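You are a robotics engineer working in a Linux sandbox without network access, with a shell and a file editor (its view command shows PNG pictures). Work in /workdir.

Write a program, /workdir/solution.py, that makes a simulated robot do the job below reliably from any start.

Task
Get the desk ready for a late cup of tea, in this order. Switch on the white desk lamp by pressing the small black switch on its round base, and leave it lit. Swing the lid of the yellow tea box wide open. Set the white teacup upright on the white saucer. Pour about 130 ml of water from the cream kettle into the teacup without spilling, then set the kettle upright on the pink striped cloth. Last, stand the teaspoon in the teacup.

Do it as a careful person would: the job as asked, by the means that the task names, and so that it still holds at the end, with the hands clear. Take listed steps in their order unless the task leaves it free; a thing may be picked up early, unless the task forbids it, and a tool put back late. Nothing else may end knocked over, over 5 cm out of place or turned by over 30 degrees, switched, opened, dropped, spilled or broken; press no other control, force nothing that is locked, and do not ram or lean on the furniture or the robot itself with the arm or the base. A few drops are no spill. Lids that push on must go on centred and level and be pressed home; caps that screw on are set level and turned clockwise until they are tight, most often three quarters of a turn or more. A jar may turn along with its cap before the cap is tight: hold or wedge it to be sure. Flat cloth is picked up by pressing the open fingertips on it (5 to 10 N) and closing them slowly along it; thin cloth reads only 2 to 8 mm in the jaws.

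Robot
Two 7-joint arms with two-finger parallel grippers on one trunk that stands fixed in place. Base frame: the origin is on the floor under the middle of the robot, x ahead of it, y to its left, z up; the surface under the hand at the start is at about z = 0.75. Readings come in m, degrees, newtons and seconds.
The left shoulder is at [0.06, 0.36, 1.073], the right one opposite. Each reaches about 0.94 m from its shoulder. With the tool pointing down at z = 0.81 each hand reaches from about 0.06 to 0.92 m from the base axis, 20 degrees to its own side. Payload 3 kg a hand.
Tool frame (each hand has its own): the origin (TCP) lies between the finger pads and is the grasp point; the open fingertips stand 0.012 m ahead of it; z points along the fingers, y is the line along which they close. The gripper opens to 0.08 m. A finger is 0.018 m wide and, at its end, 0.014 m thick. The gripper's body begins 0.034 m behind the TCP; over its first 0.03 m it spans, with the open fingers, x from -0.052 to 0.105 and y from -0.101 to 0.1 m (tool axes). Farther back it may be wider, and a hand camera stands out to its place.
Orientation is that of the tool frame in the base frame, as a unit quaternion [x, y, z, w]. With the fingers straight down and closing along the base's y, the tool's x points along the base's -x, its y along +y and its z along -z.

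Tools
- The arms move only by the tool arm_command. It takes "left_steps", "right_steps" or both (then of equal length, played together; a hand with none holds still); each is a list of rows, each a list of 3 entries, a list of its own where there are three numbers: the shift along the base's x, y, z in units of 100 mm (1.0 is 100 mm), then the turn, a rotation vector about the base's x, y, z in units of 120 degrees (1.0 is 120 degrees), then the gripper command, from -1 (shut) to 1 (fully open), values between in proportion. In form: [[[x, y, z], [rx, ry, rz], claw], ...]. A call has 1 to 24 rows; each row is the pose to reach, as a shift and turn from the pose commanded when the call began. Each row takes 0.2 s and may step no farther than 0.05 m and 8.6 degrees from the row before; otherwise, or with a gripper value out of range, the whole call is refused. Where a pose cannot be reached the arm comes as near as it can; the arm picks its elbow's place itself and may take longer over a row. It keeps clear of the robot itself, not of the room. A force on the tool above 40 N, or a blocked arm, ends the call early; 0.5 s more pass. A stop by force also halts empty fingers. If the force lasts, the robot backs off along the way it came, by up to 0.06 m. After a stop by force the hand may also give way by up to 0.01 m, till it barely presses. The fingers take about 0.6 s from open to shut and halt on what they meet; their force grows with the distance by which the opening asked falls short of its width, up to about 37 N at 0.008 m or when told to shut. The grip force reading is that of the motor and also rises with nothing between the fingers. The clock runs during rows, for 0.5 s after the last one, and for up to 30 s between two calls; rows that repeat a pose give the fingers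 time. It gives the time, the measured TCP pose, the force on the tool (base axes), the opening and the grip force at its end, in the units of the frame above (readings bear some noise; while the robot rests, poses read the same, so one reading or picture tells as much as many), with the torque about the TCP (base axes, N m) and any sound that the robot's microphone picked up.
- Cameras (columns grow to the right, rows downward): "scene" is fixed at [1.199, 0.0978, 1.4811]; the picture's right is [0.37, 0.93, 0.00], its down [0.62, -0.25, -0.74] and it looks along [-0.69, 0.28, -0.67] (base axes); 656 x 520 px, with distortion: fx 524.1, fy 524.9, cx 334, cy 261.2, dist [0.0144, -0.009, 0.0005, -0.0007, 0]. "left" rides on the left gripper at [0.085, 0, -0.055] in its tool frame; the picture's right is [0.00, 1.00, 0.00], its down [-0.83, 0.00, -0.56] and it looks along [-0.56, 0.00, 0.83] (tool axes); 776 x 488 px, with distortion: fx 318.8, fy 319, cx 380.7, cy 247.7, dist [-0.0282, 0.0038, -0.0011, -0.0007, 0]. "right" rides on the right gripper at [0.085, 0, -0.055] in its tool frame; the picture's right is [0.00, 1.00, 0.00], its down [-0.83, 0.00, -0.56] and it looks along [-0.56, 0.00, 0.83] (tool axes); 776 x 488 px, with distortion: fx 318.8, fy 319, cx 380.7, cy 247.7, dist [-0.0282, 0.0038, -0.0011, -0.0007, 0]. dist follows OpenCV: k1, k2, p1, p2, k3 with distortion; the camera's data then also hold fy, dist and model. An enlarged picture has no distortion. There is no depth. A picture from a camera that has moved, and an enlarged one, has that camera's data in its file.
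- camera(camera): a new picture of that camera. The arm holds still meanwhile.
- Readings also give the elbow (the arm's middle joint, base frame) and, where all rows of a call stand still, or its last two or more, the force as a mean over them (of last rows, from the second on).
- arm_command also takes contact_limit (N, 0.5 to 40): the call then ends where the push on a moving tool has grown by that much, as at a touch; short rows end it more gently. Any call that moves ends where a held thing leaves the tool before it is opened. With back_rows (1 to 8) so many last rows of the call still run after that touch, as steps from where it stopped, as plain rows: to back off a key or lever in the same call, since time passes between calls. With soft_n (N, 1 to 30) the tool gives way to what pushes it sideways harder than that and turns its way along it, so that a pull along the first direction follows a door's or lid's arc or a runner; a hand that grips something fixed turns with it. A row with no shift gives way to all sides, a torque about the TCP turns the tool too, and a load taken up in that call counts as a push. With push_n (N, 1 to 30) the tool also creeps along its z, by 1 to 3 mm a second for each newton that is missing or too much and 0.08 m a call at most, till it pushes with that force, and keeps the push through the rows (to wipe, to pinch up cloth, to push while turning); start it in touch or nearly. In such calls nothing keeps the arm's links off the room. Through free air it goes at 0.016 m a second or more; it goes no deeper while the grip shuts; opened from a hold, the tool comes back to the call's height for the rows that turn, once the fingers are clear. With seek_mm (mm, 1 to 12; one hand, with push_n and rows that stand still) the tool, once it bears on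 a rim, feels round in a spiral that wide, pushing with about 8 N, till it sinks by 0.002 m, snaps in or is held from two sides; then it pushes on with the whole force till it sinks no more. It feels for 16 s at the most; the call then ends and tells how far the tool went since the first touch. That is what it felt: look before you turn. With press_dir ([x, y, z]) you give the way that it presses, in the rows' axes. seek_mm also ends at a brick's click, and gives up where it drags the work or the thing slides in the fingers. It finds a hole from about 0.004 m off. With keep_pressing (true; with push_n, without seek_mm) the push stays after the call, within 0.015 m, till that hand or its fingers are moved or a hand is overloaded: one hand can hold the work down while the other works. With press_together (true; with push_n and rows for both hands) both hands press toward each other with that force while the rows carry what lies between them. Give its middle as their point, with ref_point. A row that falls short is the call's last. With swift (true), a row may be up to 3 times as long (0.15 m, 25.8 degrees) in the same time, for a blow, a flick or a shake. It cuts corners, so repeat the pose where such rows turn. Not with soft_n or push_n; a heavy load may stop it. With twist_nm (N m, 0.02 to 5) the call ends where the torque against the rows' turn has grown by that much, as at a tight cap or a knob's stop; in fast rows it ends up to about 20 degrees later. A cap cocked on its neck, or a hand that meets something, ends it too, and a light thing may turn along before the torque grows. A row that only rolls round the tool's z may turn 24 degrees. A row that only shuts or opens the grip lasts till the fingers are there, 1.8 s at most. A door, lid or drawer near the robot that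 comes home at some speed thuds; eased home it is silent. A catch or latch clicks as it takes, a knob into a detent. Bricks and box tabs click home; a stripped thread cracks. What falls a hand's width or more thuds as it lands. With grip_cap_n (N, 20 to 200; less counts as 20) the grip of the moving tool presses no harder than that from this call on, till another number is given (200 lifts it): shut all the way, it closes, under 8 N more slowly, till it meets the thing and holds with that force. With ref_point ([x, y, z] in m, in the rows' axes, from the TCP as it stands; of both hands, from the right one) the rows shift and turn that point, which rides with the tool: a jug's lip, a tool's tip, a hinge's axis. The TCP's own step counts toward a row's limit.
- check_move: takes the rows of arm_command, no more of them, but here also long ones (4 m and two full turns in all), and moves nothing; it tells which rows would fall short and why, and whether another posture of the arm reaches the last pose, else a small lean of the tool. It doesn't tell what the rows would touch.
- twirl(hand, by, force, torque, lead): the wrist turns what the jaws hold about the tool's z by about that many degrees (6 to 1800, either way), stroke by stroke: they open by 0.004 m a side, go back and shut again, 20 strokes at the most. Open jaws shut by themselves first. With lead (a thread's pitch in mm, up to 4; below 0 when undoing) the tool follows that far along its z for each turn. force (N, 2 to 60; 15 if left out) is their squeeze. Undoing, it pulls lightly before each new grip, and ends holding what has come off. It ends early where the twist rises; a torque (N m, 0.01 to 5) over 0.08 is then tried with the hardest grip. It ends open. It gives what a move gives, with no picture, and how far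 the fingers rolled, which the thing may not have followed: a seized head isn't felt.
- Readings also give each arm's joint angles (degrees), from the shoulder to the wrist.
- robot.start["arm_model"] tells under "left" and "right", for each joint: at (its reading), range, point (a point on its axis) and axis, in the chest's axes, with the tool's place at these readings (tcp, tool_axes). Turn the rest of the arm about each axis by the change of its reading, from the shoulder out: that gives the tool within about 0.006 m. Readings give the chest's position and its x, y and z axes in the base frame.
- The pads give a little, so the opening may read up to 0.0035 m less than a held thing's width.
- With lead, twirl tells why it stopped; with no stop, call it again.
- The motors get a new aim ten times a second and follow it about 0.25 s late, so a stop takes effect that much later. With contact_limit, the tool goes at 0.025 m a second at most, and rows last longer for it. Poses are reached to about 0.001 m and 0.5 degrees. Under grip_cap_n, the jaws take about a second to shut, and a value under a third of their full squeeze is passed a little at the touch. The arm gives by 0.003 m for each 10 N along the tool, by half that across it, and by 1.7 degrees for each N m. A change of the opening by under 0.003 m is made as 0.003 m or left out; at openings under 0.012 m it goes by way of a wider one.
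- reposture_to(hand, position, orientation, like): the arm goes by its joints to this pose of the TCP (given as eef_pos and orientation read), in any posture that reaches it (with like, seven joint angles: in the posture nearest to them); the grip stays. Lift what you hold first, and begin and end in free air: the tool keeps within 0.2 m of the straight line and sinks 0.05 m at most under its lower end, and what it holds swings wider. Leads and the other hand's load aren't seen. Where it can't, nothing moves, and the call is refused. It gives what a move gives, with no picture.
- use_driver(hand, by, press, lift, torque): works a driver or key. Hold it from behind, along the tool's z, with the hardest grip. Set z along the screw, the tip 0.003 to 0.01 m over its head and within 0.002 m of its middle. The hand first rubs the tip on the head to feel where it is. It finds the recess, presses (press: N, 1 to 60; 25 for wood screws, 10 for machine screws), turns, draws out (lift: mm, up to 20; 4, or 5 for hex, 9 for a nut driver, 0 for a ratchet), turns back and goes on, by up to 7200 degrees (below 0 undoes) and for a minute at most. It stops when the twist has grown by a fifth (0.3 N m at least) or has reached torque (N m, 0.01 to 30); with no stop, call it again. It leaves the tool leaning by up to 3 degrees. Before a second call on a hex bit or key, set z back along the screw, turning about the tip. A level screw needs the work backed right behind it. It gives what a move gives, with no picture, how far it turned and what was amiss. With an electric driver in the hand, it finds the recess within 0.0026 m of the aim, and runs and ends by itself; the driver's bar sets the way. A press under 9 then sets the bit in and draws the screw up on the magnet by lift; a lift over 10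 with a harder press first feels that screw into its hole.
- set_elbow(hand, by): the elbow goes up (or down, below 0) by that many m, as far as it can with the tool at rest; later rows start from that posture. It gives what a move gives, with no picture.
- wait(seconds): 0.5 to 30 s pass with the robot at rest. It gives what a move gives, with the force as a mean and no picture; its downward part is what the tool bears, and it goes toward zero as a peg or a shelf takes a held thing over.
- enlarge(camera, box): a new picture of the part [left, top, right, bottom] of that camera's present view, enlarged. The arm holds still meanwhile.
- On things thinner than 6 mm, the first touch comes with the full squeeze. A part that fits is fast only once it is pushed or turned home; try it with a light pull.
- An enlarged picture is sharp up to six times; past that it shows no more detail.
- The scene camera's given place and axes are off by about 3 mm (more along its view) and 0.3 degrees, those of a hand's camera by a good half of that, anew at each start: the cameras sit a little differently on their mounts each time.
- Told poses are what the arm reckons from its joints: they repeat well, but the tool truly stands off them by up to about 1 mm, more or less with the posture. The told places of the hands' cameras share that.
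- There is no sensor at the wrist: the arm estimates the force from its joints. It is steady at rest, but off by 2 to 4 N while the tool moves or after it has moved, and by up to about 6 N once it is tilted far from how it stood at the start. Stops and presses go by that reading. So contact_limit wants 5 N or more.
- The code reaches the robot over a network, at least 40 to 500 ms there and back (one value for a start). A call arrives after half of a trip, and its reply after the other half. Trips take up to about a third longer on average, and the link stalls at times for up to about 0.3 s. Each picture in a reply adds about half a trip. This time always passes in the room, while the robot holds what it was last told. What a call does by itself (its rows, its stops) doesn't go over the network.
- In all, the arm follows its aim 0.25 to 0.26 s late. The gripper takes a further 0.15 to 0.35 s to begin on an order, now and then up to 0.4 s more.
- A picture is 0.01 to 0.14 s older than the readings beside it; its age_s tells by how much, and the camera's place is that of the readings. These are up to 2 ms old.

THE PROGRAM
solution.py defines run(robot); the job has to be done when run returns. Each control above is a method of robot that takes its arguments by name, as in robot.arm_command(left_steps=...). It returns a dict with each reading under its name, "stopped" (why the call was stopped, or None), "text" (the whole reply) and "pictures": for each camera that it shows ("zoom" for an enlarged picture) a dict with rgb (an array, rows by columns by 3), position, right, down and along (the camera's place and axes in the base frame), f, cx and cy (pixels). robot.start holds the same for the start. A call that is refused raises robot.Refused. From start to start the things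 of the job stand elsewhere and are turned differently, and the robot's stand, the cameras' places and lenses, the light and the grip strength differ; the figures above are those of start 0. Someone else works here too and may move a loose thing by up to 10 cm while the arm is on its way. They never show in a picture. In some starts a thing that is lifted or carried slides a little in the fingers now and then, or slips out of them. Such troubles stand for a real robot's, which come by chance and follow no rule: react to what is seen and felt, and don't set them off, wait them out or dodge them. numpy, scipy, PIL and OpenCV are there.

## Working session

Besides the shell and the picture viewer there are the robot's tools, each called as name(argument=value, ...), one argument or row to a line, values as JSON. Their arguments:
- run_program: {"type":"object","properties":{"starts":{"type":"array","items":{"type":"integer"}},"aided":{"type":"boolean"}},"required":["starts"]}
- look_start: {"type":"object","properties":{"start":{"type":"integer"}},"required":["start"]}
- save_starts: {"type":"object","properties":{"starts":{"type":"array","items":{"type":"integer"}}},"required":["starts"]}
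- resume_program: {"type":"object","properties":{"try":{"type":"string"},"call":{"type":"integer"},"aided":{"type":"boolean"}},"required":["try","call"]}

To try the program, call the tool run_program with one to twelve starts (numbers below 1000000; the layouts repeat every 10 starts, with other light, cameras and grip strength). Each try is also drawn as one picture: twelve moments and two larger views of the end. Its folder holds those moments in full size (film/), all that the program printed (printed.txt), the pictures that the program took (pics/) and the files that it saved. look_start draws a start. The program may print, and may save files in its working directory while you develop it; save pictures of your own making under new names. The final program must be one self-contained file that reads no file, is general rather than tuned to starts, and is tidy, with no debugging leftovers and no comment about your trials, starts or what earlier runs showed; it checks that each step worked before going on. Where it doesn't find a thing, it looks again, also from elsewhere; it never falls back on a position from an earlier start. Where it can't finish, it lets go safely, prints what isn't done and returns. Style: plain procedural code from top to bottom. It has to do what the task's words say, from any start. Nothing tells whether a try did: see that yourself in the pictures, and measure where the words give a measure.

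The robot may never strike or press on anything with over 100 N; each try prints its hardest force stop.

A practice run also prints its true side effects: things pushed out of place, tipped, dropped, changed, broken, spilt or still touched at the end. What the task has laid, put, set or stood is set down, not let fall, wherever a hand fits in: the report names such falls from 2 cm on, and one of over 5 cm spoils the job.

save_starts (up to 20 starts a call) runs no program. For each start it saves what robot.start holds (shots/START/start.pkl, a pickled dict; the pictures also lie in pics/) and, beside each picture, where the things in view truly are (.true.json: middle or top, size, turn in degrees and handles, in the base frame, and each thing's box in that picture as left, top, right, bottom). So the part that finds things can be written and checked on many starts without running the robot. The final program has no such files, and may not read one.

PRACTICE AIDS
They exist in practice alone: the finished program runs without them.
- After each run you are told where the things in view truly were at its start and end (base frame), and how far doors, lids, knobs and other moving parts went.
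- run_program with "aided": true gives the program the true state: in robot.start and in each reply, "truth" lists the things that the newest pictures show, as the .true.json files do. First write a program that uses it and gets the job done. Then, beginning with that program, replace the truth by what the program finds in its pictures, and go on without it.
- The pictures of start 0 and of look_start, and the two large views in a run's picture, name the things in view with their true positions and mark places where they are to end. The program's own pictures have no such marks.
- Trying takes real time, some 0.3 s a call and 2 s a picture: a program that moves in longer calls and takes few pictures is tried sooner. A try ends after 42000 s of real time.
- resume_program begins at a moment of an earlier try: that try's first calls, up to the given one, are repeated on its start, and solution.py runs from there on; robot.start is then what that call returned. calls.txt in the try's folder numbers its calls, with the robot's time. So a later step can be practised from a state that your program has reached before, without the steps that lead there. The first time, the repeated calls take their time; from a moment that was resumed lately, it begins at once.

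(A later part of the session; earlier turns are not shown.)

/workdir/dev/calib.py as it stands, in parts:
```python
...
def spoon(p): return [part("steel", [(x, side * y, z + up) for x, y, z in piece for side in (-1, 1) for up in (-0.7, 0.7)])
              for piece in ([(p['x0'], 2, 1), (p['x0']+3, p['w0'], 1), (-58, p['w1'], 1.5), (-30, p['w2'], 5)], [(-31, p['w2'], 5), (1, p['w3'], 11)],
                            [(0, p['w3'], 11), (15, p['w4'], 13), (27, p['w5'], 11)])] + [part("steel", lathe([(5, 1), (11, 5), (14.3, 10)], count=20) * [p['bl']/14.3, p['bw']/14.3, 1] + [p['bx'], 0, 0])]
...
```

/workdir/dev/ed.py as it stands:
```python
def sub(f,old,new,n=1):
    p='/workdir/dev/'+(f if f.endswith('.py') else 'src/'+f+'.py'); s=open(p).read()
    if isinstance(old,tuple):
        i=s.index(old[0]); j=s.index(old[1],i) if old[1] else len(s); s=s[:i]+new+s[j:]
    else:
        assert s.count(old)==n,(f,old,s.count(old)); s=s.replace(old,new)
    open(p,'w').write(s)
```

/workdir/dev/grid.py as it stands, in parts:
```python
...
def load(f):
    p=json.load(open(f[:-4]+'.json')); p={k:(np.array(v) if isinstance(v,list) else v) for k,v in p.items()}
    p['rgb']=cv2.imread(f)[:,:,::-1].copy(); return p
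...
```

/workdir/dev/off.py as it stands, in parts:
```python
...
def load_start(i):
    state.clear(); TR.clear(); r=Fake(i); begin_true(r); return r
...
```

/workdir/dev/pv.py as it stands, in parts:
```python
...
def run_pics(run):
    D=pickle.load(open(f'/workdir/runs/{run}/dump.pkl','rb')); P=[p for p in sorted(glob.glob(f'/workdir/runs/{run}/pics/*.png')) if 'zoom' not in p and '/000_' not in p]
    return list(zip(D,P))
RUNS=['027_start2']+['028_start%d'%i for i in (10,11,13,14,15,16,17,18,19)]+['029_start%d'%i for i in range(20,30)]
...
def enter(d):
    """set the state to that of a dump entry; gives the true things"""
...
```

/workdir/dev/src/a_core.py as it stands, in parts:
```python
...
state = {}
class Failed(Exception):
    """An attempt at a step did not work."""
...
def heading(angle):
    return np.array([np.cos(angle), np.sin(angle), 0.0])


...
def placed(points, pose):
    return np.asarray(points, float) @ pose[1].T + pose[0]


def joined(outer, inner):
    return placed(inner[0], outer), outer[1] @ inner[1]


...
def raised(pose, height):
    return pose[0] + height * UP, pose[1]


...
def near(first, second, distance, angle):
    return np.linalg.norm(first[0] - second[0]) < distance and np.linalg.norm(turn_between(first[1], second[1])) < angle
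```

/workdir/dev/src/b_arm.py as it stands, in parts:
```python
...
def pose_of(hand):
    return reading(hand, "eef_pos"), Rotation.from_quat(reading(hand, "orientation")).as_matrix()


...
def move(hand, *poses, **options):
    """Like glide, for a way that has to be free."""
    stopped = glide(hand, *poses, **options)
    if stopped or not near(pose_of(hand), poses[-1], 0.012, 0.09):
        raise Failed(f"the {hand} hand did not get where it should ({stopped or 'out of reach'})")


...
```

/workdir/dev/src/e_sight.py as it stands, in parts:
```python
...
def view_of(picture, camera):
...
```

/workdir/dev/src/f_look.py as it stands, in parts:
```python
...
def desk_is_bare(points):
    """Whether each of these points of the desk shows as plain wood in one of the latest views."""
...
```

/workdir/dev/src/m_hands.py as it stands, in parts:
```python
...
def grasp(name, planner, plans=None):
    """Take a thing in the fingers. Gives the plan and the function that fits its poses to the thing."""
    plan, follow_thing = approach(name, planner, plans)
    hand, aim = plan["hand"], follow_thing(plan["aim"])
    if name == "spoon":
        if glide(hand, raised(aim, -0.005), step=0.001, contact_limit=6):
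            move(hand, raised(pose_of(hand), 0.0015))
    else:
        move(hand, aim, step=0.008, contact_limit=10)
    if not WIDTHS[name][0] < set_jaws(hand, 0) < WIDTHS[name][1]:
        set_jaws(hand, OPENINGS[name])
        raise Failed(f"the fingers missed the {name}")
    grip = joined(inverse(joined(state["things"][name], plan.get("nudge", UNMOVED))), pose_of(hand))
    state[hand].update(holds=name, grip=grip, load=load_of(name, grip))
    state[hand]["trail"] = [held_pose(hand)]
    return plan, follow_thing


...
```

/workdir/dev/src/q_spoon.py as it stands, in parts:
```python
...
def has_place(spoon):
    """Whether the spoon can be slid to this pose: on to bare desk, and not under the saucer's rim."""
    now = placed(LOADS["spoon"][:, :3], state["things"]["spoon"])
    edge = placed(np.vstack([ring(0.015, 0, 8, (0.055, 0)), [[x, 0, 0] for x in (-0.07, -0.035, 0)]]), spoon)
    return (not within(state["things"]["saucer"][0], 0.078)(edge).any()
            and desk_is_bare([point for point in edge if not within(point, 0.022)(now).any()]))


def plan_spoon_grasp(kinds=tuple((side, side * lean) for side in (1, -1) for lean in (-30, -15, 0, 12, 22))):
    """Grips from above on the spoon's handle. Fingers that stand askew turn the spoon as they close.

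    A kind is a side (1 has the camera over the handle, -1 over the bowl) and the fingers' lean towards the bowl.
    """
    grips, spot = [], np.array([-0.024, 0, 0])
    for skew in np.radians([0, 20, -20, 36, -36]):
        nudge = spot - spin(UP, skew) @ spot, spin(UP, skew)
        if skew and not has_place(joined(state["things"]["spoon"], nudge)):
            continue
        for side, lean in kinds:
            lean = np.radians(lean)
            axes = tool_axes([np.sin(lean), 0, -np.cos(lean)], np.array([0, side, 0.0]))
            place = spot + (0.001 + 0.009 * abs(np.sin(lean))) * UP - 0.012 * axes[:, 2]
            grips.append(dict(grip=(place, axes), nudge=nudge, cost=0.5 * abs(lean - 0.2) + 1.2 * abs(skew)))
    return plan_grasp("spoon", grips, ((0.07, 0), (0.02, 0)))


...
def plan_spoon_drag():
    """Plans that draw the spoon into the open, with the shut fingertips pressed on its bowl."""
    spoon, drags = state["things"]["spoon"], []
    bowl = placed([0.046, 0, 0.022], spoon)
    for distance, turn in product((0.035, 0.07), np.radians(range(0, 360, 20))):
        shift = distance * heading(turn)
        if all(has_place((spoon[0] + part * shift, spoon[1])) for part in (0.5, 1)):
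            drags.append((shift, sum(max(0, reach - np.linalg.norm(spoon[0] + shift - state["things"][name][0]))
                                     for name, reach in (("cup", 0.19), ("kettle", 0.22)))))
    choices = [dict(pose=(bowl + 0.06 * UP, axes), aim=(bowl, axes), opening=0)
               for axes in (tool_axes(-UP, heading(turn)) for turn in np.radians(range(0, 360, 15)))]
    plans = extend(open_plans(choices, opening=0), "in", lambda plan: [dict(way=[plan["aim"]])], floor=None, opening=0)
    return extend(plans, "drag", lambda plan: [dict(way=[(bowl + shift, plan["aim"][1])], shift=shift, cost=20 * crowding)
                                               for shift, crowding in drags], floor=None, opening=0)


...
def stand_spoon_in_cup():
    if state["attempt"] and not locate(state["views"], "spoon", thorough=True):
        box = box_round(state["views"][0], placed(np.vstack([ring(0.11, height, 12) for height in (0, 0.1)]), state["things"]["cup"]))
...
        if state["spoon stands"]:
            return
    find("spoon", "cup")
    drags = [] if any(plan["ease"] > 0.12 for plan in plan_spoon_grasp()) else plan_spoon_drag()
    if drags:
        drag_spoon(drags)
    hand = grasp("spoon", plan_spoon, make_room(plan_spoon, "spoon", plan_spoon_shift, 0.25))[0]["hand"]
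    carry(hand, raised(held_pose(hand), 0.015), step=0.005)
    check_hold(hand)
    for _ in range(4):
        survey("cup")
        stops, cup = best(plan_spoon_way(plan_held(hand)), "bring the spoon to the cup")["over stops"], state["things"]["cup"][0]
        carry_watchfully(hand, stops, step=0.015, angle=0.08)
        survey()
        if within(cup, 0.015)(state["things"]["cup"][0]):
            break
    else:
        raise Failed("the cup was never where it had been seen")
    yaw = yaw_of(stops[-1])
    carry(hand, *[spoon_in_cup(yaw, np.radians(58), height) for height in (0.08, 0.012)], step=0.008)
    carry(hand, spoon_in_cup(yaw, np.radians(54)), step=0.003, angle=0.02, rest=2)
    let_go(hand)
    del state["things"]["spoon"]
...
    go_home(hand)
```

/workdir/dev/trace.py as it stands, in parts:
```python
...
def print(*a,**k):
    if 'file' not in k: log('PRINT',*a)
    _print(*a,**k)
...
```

View /workdir/view/a.png

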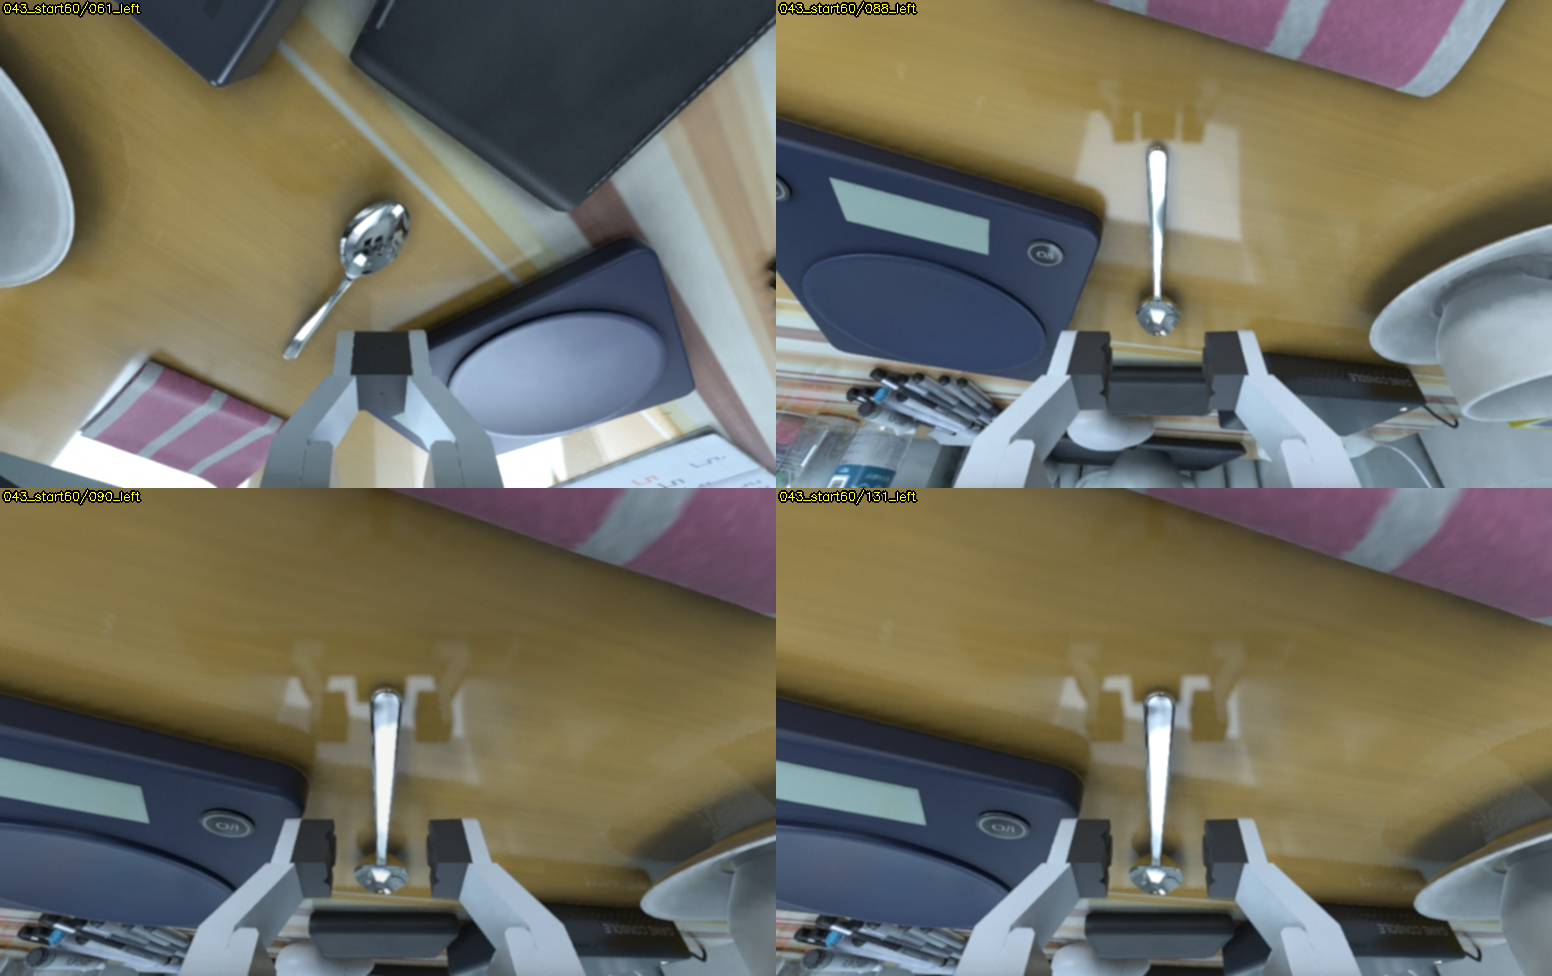

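```bash
cd /workdir && python3 - <<'E'
exec(open('dev/ed.py').read())
sub('q_spoon','''def plan_spoon_grasp(''','''def is_cramped(spoon):
    """Whether anything but bare desk shows where the fingers come down beside the spoon."""
    return not desk_is_bare(placed([[x, y, 0] for x in (-0.036, -0.012) for y in (-0.033, -0.022, 0.022, 0.033)], spoon))


def plan_spoon_grasp(''')
sub('q_spoon','''        if skew and not has_place(joined(state["things"]["spoon"], nudge)):
            continue
''','''        nudged = joined(state["things"]["spoon"], nudge)
        if skew and not has_place(nudged):
            continue
        cramped = is_cramped(nudged)
''')
sub('q_spoon','''nudge=nudge, cost=0.5 * abs(lean - 0.2) + 1.2 * abs(skew)))''','''nudge=nudge, cramped=cramped, cost=0.5 * abs(lean - 0.2) + 1.2 * abs(skew) + cramped))''')
sub('q_spoon',('''        shift = distance * heading(turn)
''','''    choices = [dict(pose=(bowl'''),'''        shift = distance * heading(turn)
        if all(has_place((spoon[0] + part * shift, spoon[1])) for part in (0.5, 1)):
            crowding = sum(max(0, reach - np.linalg.norm(spoon[0] + shift - state["things"][name][0]))
                           for name, reach in (("cup", 0.19), ("kettle", 0.22)))
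            drags.append((shift, 20 * crowding + 2 * is_cramped((spoon[0] + shift, spoon[1]))))
''')
sub('q_spoon','''shift=shift, cost=20 * crowding)
                                               for shift, crowding in drags]''','''shift=shift, cost=cost)
                                               for shift, cost in drags]''')
sub('q_spoon','''    drags = [] if any(plan["ease"] > 0.12 for plan in plan_spoon_grasp()) else plan_spoon_drag()
''','''    handy = any(plan["ease"] > 0.12 and not plan["cramped"] for plan in plan_spoon_grasp())
    drags = plan_spoon_drag() if state["attempt"] % 2 or not handy else []
''')
sub('m_hands','''            move(hand, raised(pose_of(hand), 0.0015))
    else:''','''            move(hand, raised(pose_of(hand), 0.0015))
        if not near(pose_of(hand), aim, 0.008, 0.1):
            raise Failed("the fingers met something beside the spoon")
    else:''')
E
cat > /tmp/t4.py <<'E'
exec(open('/workdir/dev/pv.py').read())
load_start(2)
for run in RUNS:
    R=run_pics(run); k=[i for i,(d,p) in enumerate(R) if d['cam']=='scene' and d['tag'].startswith('survey') and d['truth']['teaspoon'].get('tilt',0)<9 and not any(a['holds'] for a in d['arms'].values())][-1]
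    load_start(int(run[-2:])%10); enter(R[k][0]); state['views']=[view_of(load(p),d['cam']) for d,p in R[k:k+3]]; T=state['things']
    G=plan_spoon_grasp(); ok=any(p["ease"] > 0.12 and not p["cramped"] for p in G); P=[] if ok else plan_spoon_drag()
    print(run,'cramped' if is_cramped(T['spoon']) else '','' if ok else 'DRAG',[(p['shift'].round(3).tolist(),round(float(p['cost']),2)) for p in P[:1]],end='; ')
E
RUNS='0[34][0239]' python3 /tmp/t4.py
```

```text
030_start30   []; 030_start31   []; 030_start32   []; 030_start33   []; 030_start34   []; 030_start35   []; 030_start37   []; 030_start38   []; 030_start39   []; 032_start40   []; 032_start41   []; 032_start42   []; 032_start43   []; 032_start44   []; 032_start45   []; 032_start46   []; 032_start47   []; 032_start48 cramped  []; 032_start49 cramped DRAG [([0.035, -0.061, 0.0], 2.15)]; 039_start50   []; 039_start51   []; 039_start52   []; 039_start53   []; 039_start54   []; 039_start55   []; 039_start56   []; 039_start57   []; 039_start58   []; 039_start59   []; 040_start56   []; 042_start60   []; 042_start62   []; 042_start67   []; 042_start69   []; 043_start60   []; 043_start62   []; 043_start69   []; 
```

```bash
cd /workdir && ls && wc -l dev/src/* && cat /tmp/t4.py
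```

```text
__pycache__
dev
pics
runs
shots
solution.py
start0
view
   114 dev/src/a_core.py
   408 dev/src/b_arm.py
    73 dev/src/c_things.py
    93 dev/src/d_shapes.py
   311 dev/src/e_sight.py
   185 dev/src/f_look.py
   284 dev/src/m_hands.py
   155 dev/src/n_steps.py
   167 dev/src/o_kettle.py
   151 dev/src/p_pour.py
   138 dev/src/q_spoon.py
    65 dev/src/z_main.py
  2144 total
exec(open('/workdir/dev/pv.py').read())
load_start(2)
for run in RUNS:
    R=run_pics(run); k=[i for i,(d,p) in enumerate(R) if d['cam']=='scene' and d['tag'].startswith('survey') and d['truth']['teaspoon'].get('tilt',0)<9 and not any(a['holds'] for a in d['arms'].values())][-1]
    load_start(int(run[-2:])%10); enter(R[k][0]); state['views']=[view_of(load(p),d['cam']) for d,p in R[k:k+3]]; T=state['things']
    G=plan_spoon_grasp(); ok=any(p["ease"] > 0.12 and not p["cramped"] for p in G); P=[] if ok else plan_spoon_drag()
    print(run,'cramped' if is_cramped(T['spoon']) else '','' if ok else 'DRAG',[(p['shift'].round(3).tolist(),round(float(p['cost']),2)) for p in P[:1]],end='; ')
```

```bash
cd /workdir && cat dev/src/q_spoon.py dev/src/z_main.py
```

```text
# ---------------------------------------------------------------- the spoon

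def has_place(spoon):
    """Whether the spoon can be slid to this pose: on to bare desk, and not under the saucer's rim."""
    now = placed(LOADS["spoon"][:, :3], state["things"]["spoon"])
    edge = placed(np.vstack([ring(0.015, 0, 8, (0.055, 0)), [[x, 0, 0] for x in (-0.07, -0.035, 0)]]), spoon)
    return (not within(state["things"]["saucer"][0], 0.078)(edge).any()
            and desk_is_bare([point for point in edge if not within(point, 0.022)(now).any()]))


def is_cramped(spoon):
    """Whether anything but bare desk shows where the fingers come down beside the spoon."""
    return not desk_is_bare(placed([[x, y, 0] for x in (-0.036, -0.012) for y in (-0.033, -0.022, 0.022, 0.033)], spoon))


def plan_spoon_grasp(kinds=tuple((side, side * lean) for side in (1, -1) for lean in (-30, -15, 0, 12, 22))):
    """Grips from above on the spoon's handle. Fingers that stand askew turn the spoon as they close.

    A kind is a side (1 has the camera over the handle, -1 over the bowl) and the fingers' lean towards the bowl.
    """
    grips, spot = [], np.array([-0.024, 0, 0])
    for skew in np.radians([0, 20, -20, 36, -36]):
        nudge = spot - spin(UP, skew) @ spot, spin(UP, skew)
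        nudged = joined(state["things"]["spoon"], nudge)
        if skew and not has_place(nudged):
            continue
        cramped = is_cramped(nudged)
        for side, lean in kinds:
            lean = np.radians(lean)
            axes = tool_axes([np.sin(lean), 0, -np.cos(lean)], np.array([0, side, 0.0]))
            place = spot + (0.001 + 0.009 * abs(np.sin(lean))) * UP - 0.012 * axes[:, 2]
            grips.append(dict(grip=(place, axes), nudge=nudge, cramped=cramped, cost=0.5 * abs(lean - 0.2) + 1.2 * abs(skew) + cramped))
    return plan_grasp("spoon", grips, ((0.07, 0), (0.02, 0)))


def spoon_in_cup(yaw, pitch, height=0.0):
    """The spoon's pose with its tip on the cup's floor and its handle raised by pitch."""
    return tipped(SPOON_TIP, state["things"]["cup"][0] + (0.009 + height) * UP + 0.006 * heading(yaw), yaw, -pitch)


def plan_spoon():
    return plan_spoon_way(plan_spoon_grasp([(1, 0), (1, 12), (1, 22), (-1, 22), (-1, 30)]))


def plan_spoon_way(plans):
    def over(plan, spoon):
        tip, yaw, found = placed(SPOON_TIP, spoon), yaw_of(spoon), []
        for turn, height in product(np.radians(range(-180, 181, 20)), (0.1, 0.17)):
            above = spoon_in_cup(yaw + turn, np.radians(58), 0.08)
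            goal = placed(SPOON_TIP, above)
            stops = [tipped(SPOON_TIP, np.r_[(tip + part * (goal - tip))[:2], DESK + height], yaw + part * turn, -part * np.radians(58))
                     for part in np.linspace(0, 1, 5)]
            found.append(dict(stops=stops + [above], cost=0.05 * abs(turn) + 2 * height))
        return found

    def into(plan, spoon):
        return [dict(stops=[spoon_in_cup(yaw_of(spoon), np.radians(pitch)) for pitch in (58, 54)])]

    plans = plan_carry(plan_carry(plans, "spoon", "over", over), "spoon", "into", into, touching=("cup", "saucer"))
    return plan_release(plans, "spoon", touching=("cup",))


def plan_spoon_shift(least):
    """Plans that lay the spoon where the kettle or the cup stood."""
    def ways(spoon, goal):
        middle = (spoon[0] + goal[0]) / 2
        aside, yaw = np.cross(UP, unit(goal[0] - spoon[0] + 1e-6)), yaw_of(spoon) + wrap(yaw_of(goal) - yaw_of(spoon)) / 2
        return [dict(stops=[raised(spoon, height), standing(middle + detour * aside, yaw, height), raised(goal, height), goal], cost=height)
                for height, detour in ((0.09, 0), (0.09, 0.12), (0.09, -0.12), (0.25, 0))]

    goals = [standing(spot, yaw_of(state["things"]["spoon"]) + turn)
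             for turn in np.radians([0, 45, -45, 90, -90, 135, -135, 179]) for spot in state["free spots"][::-1]]
    return plan_shift("spoon", plan_spoon_grasp(), goals, ways, plan_spoon, least)


def plan_spoon_drag():
    """Plans that draw the spoon into the open, with the shut fingertips pressed on its bowl."""
    spoon, drags = state["things"]["spoon"], []
    bowl = placed([0.046, 0, 0.022], spoon)
    for distance, turn in product((0.035, 0.07), np.radians(range(0, 360, 20))):
        shift = distance * heading(turn)
        if all(has_place((spoon[0] + part * shift, spoon[1])) for part in (0.5, 1)):
            crowding = sum(max(0, reach - np.linalg.norm(spoon[0] + shift - state["things"][name][0]))
                           for name, reach in (("cup", 0.19), ("kettle", 0.22)))
            drags.append((shift, 20 * crowding + 2 * is_cramped((spoon[0] + shift, spoon[1]))))
    choices = [dict(pose=(bowl + 0.06 * UP, axes), aim=(bowl, axes), opening=0)
               for axes in (tool_axes(-UP, heading(turn)) for turn in np.radians(range(0, 360, 15)))]
    plans = extend(open_plans(choices, opening=0), "in", lambda plan: [dict(way=[plan["aim"]])], floor=None, opening=0)
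    return extend(plans, "drag", lambda plan: [dict(way=[(bowl + shift, plan["aim"][1])], shift=shift, cost=cost)
                                               for shift, cost in drags], floor=None, opening=0)


def drag_spoon(plans):
    plan, follow_thing = approach("spoon", plan_spoon_drag, plans)
    hand, spoon = plan["hand"], state["things"]["spoon"]
    move(hand, raised(follow_thing(plan["aim"]), 0.008), step=0.008)
    glide(hand, raised(pose_of(hand), -0.02), step=0.001, contact_limit=6)
    place, axes = raised(pose_of(hand), -0.0015)
    move(hand, (place, axes), (place + plan["shift"], axes), step=0.004, contact_limit=20)
    move(hand, raised(pose_of(hand), 0.06), step=0.008)
    keep("spoon", (spoon[0] + plan["shift"], spoon[1]))
    look_closely("spoon", hand)
    go_home(hand)
    survey("spoon")


def stand_spoon_in_cup():
    if state["attempt"] and not locate(state["views"], "spoon", thorough=True):
        box = box_round(state["views"][0], placed(np.vstack([ring(0.11, height, 12) for height in (0, 0.1)]), state["things"]["cup"]))
        state["spoon stands"] = spoon_stands(enlarged("scene", box), 0.8)
        if state["spoon stands"]:
            return
    find("spoon", "cup")
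    handy = any(plan["ease"] > 0.12 and not plan["cramped"] for plan in plan_spoon_grasp())
    drags = plan_spoon_drag() if state["attempt"] % 2 or not handy else []
    if drags:
        drag_spoon(drags)
    hand = grasp("spoon", plan_spoon, make_room(plan_spoon, "spoon", plan_spoon_shift, 0.25))[0]["hand"]
    carry(hand, raised(held_pose(hand), 0.015), step=0.005)
    check_hold(hand)
    for _ in range(4):
        survey("cup")
        stops, cup = best(plan_spoon_way(plan_held(hand)), "bring the spoon to the cup")["over stops"], state["things"]["cup"][0]
        carry_watchfully(hand, stops, step=0.015, angle=0.08)
        survey()
        if within(cup, 0.015)(state["things"]["cup"][0]):
            break
    else:
        raise Failed("the cup was never where it had been seen")
    yaw = yaw_of(stops[-1])
    carry(hand, *[spoon_in_cup(yaw, np.radians(58), height) for height in (0.08, 0.012)], step=0.008)
    carry(hand, spoon_in_cup(yaw, np.radians(54)), step=0.003, angle=0.02, rest=2)
    let_go(hand)
    del state["things"]["spoon"]
    state["spoon stands"] = spoon_stands(look(hand), 0.6)
    go_home(hand)


# ---------------------------------------------------------------- the job

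# Each step: what it is to bring about, how that is checked, and how it is done.
STEPS = [
    ("switch on the lamp", lambda: "darkness" in state and lamp_is_lit(), switch_on_lamp),
    ("open the tea box", lambda: state["lid angle"] > np.radians(90), open_tea_box),
    ("set the cup on the saucer", lambda: stands_on("cup", "saucer", 0.02 if state["poured"] else 0.01), set_cup_on_saucer),
    ("pour the water", lambda: state["poured"], pour_and_rest),
    ("set the kettle on the cloth", lambda: stands_on("kettle", "cloth", 0.035), pour_and_rest),
    ("stand the spoon in the cup", lambda: state["spoon stands"], stand_spoon_in_cup)]
ATTEMPTS = 4


def begin(robot):
    """Learn the arms and cameras, take the hands out of the way and find the things."""
    state.update({"robot": robot, "random": np.random.default_rng(0), "doubt": 0, "things": {}, "exact": {},
                  "misses": {name: [] for name in THINGS}, "free spots": [], "lid open": False, "lid angle": 0, "poured": 0,
                  "spoon stands": False, "scene eyes": [], "scene eye": np.array(robot.start["pictures"]["scene"]["position"])})
    learn_arms(note(robot.start))
    for hand in HANDS:
        learn_mount(view_of(robot.start["pictures"][hand], hand))
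    take_stock([view_of(picture, camera) for camera, picture in robot.start["pictures"].items()])
    clear_hands()
    state["things"].clear()
    survey()
    for name in THINGS:
        try:
            if name not in state["things"]:
                seek(name)
        except Failed as trouble:
            print(f"Trouble while looking for the {name}: {trouble}.")
            clear_hands()


def clear_hands():
    """Put down what is held and take both hands out of the way, the free one first."""
    for hand in sorted(HANDS, key=lambda hand: bool(state[hand]["holds"])):
        try:
            withdraw(hand)
        except (Failed, state["robot"].Refused) as trouble:
            print(f"The {hand} hand could not be taken clear: {trouble}.")


def run(robot):
    begin(robot)
    attempts = {words: 0 for words, _, _ in STEPS}
    while True:
        undone = [(words, work) for words, is_done, work in STEPS if not is_done()]
        if not undone or attempts[undone[0][0]] == ATTEMPTS:
            break
        words, work = undone[0]
        state.update(attempt=attempts[words], doubt=0.15 * attempts[words])
        attempts[words] += 1
        try:
            work()
        except (Failed, robot.Refused) as trouble:
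            print(f"Trouble while trying to {words}: {trouble}.")
            clear_hands()
        survey()
    if undone:
        print("Not done: " + "; ".join(words for words, _ in undone) + ".")
    else:
        print(f"The desk is ready; the cup holds about {state['poured']:.0f} ml.")
```

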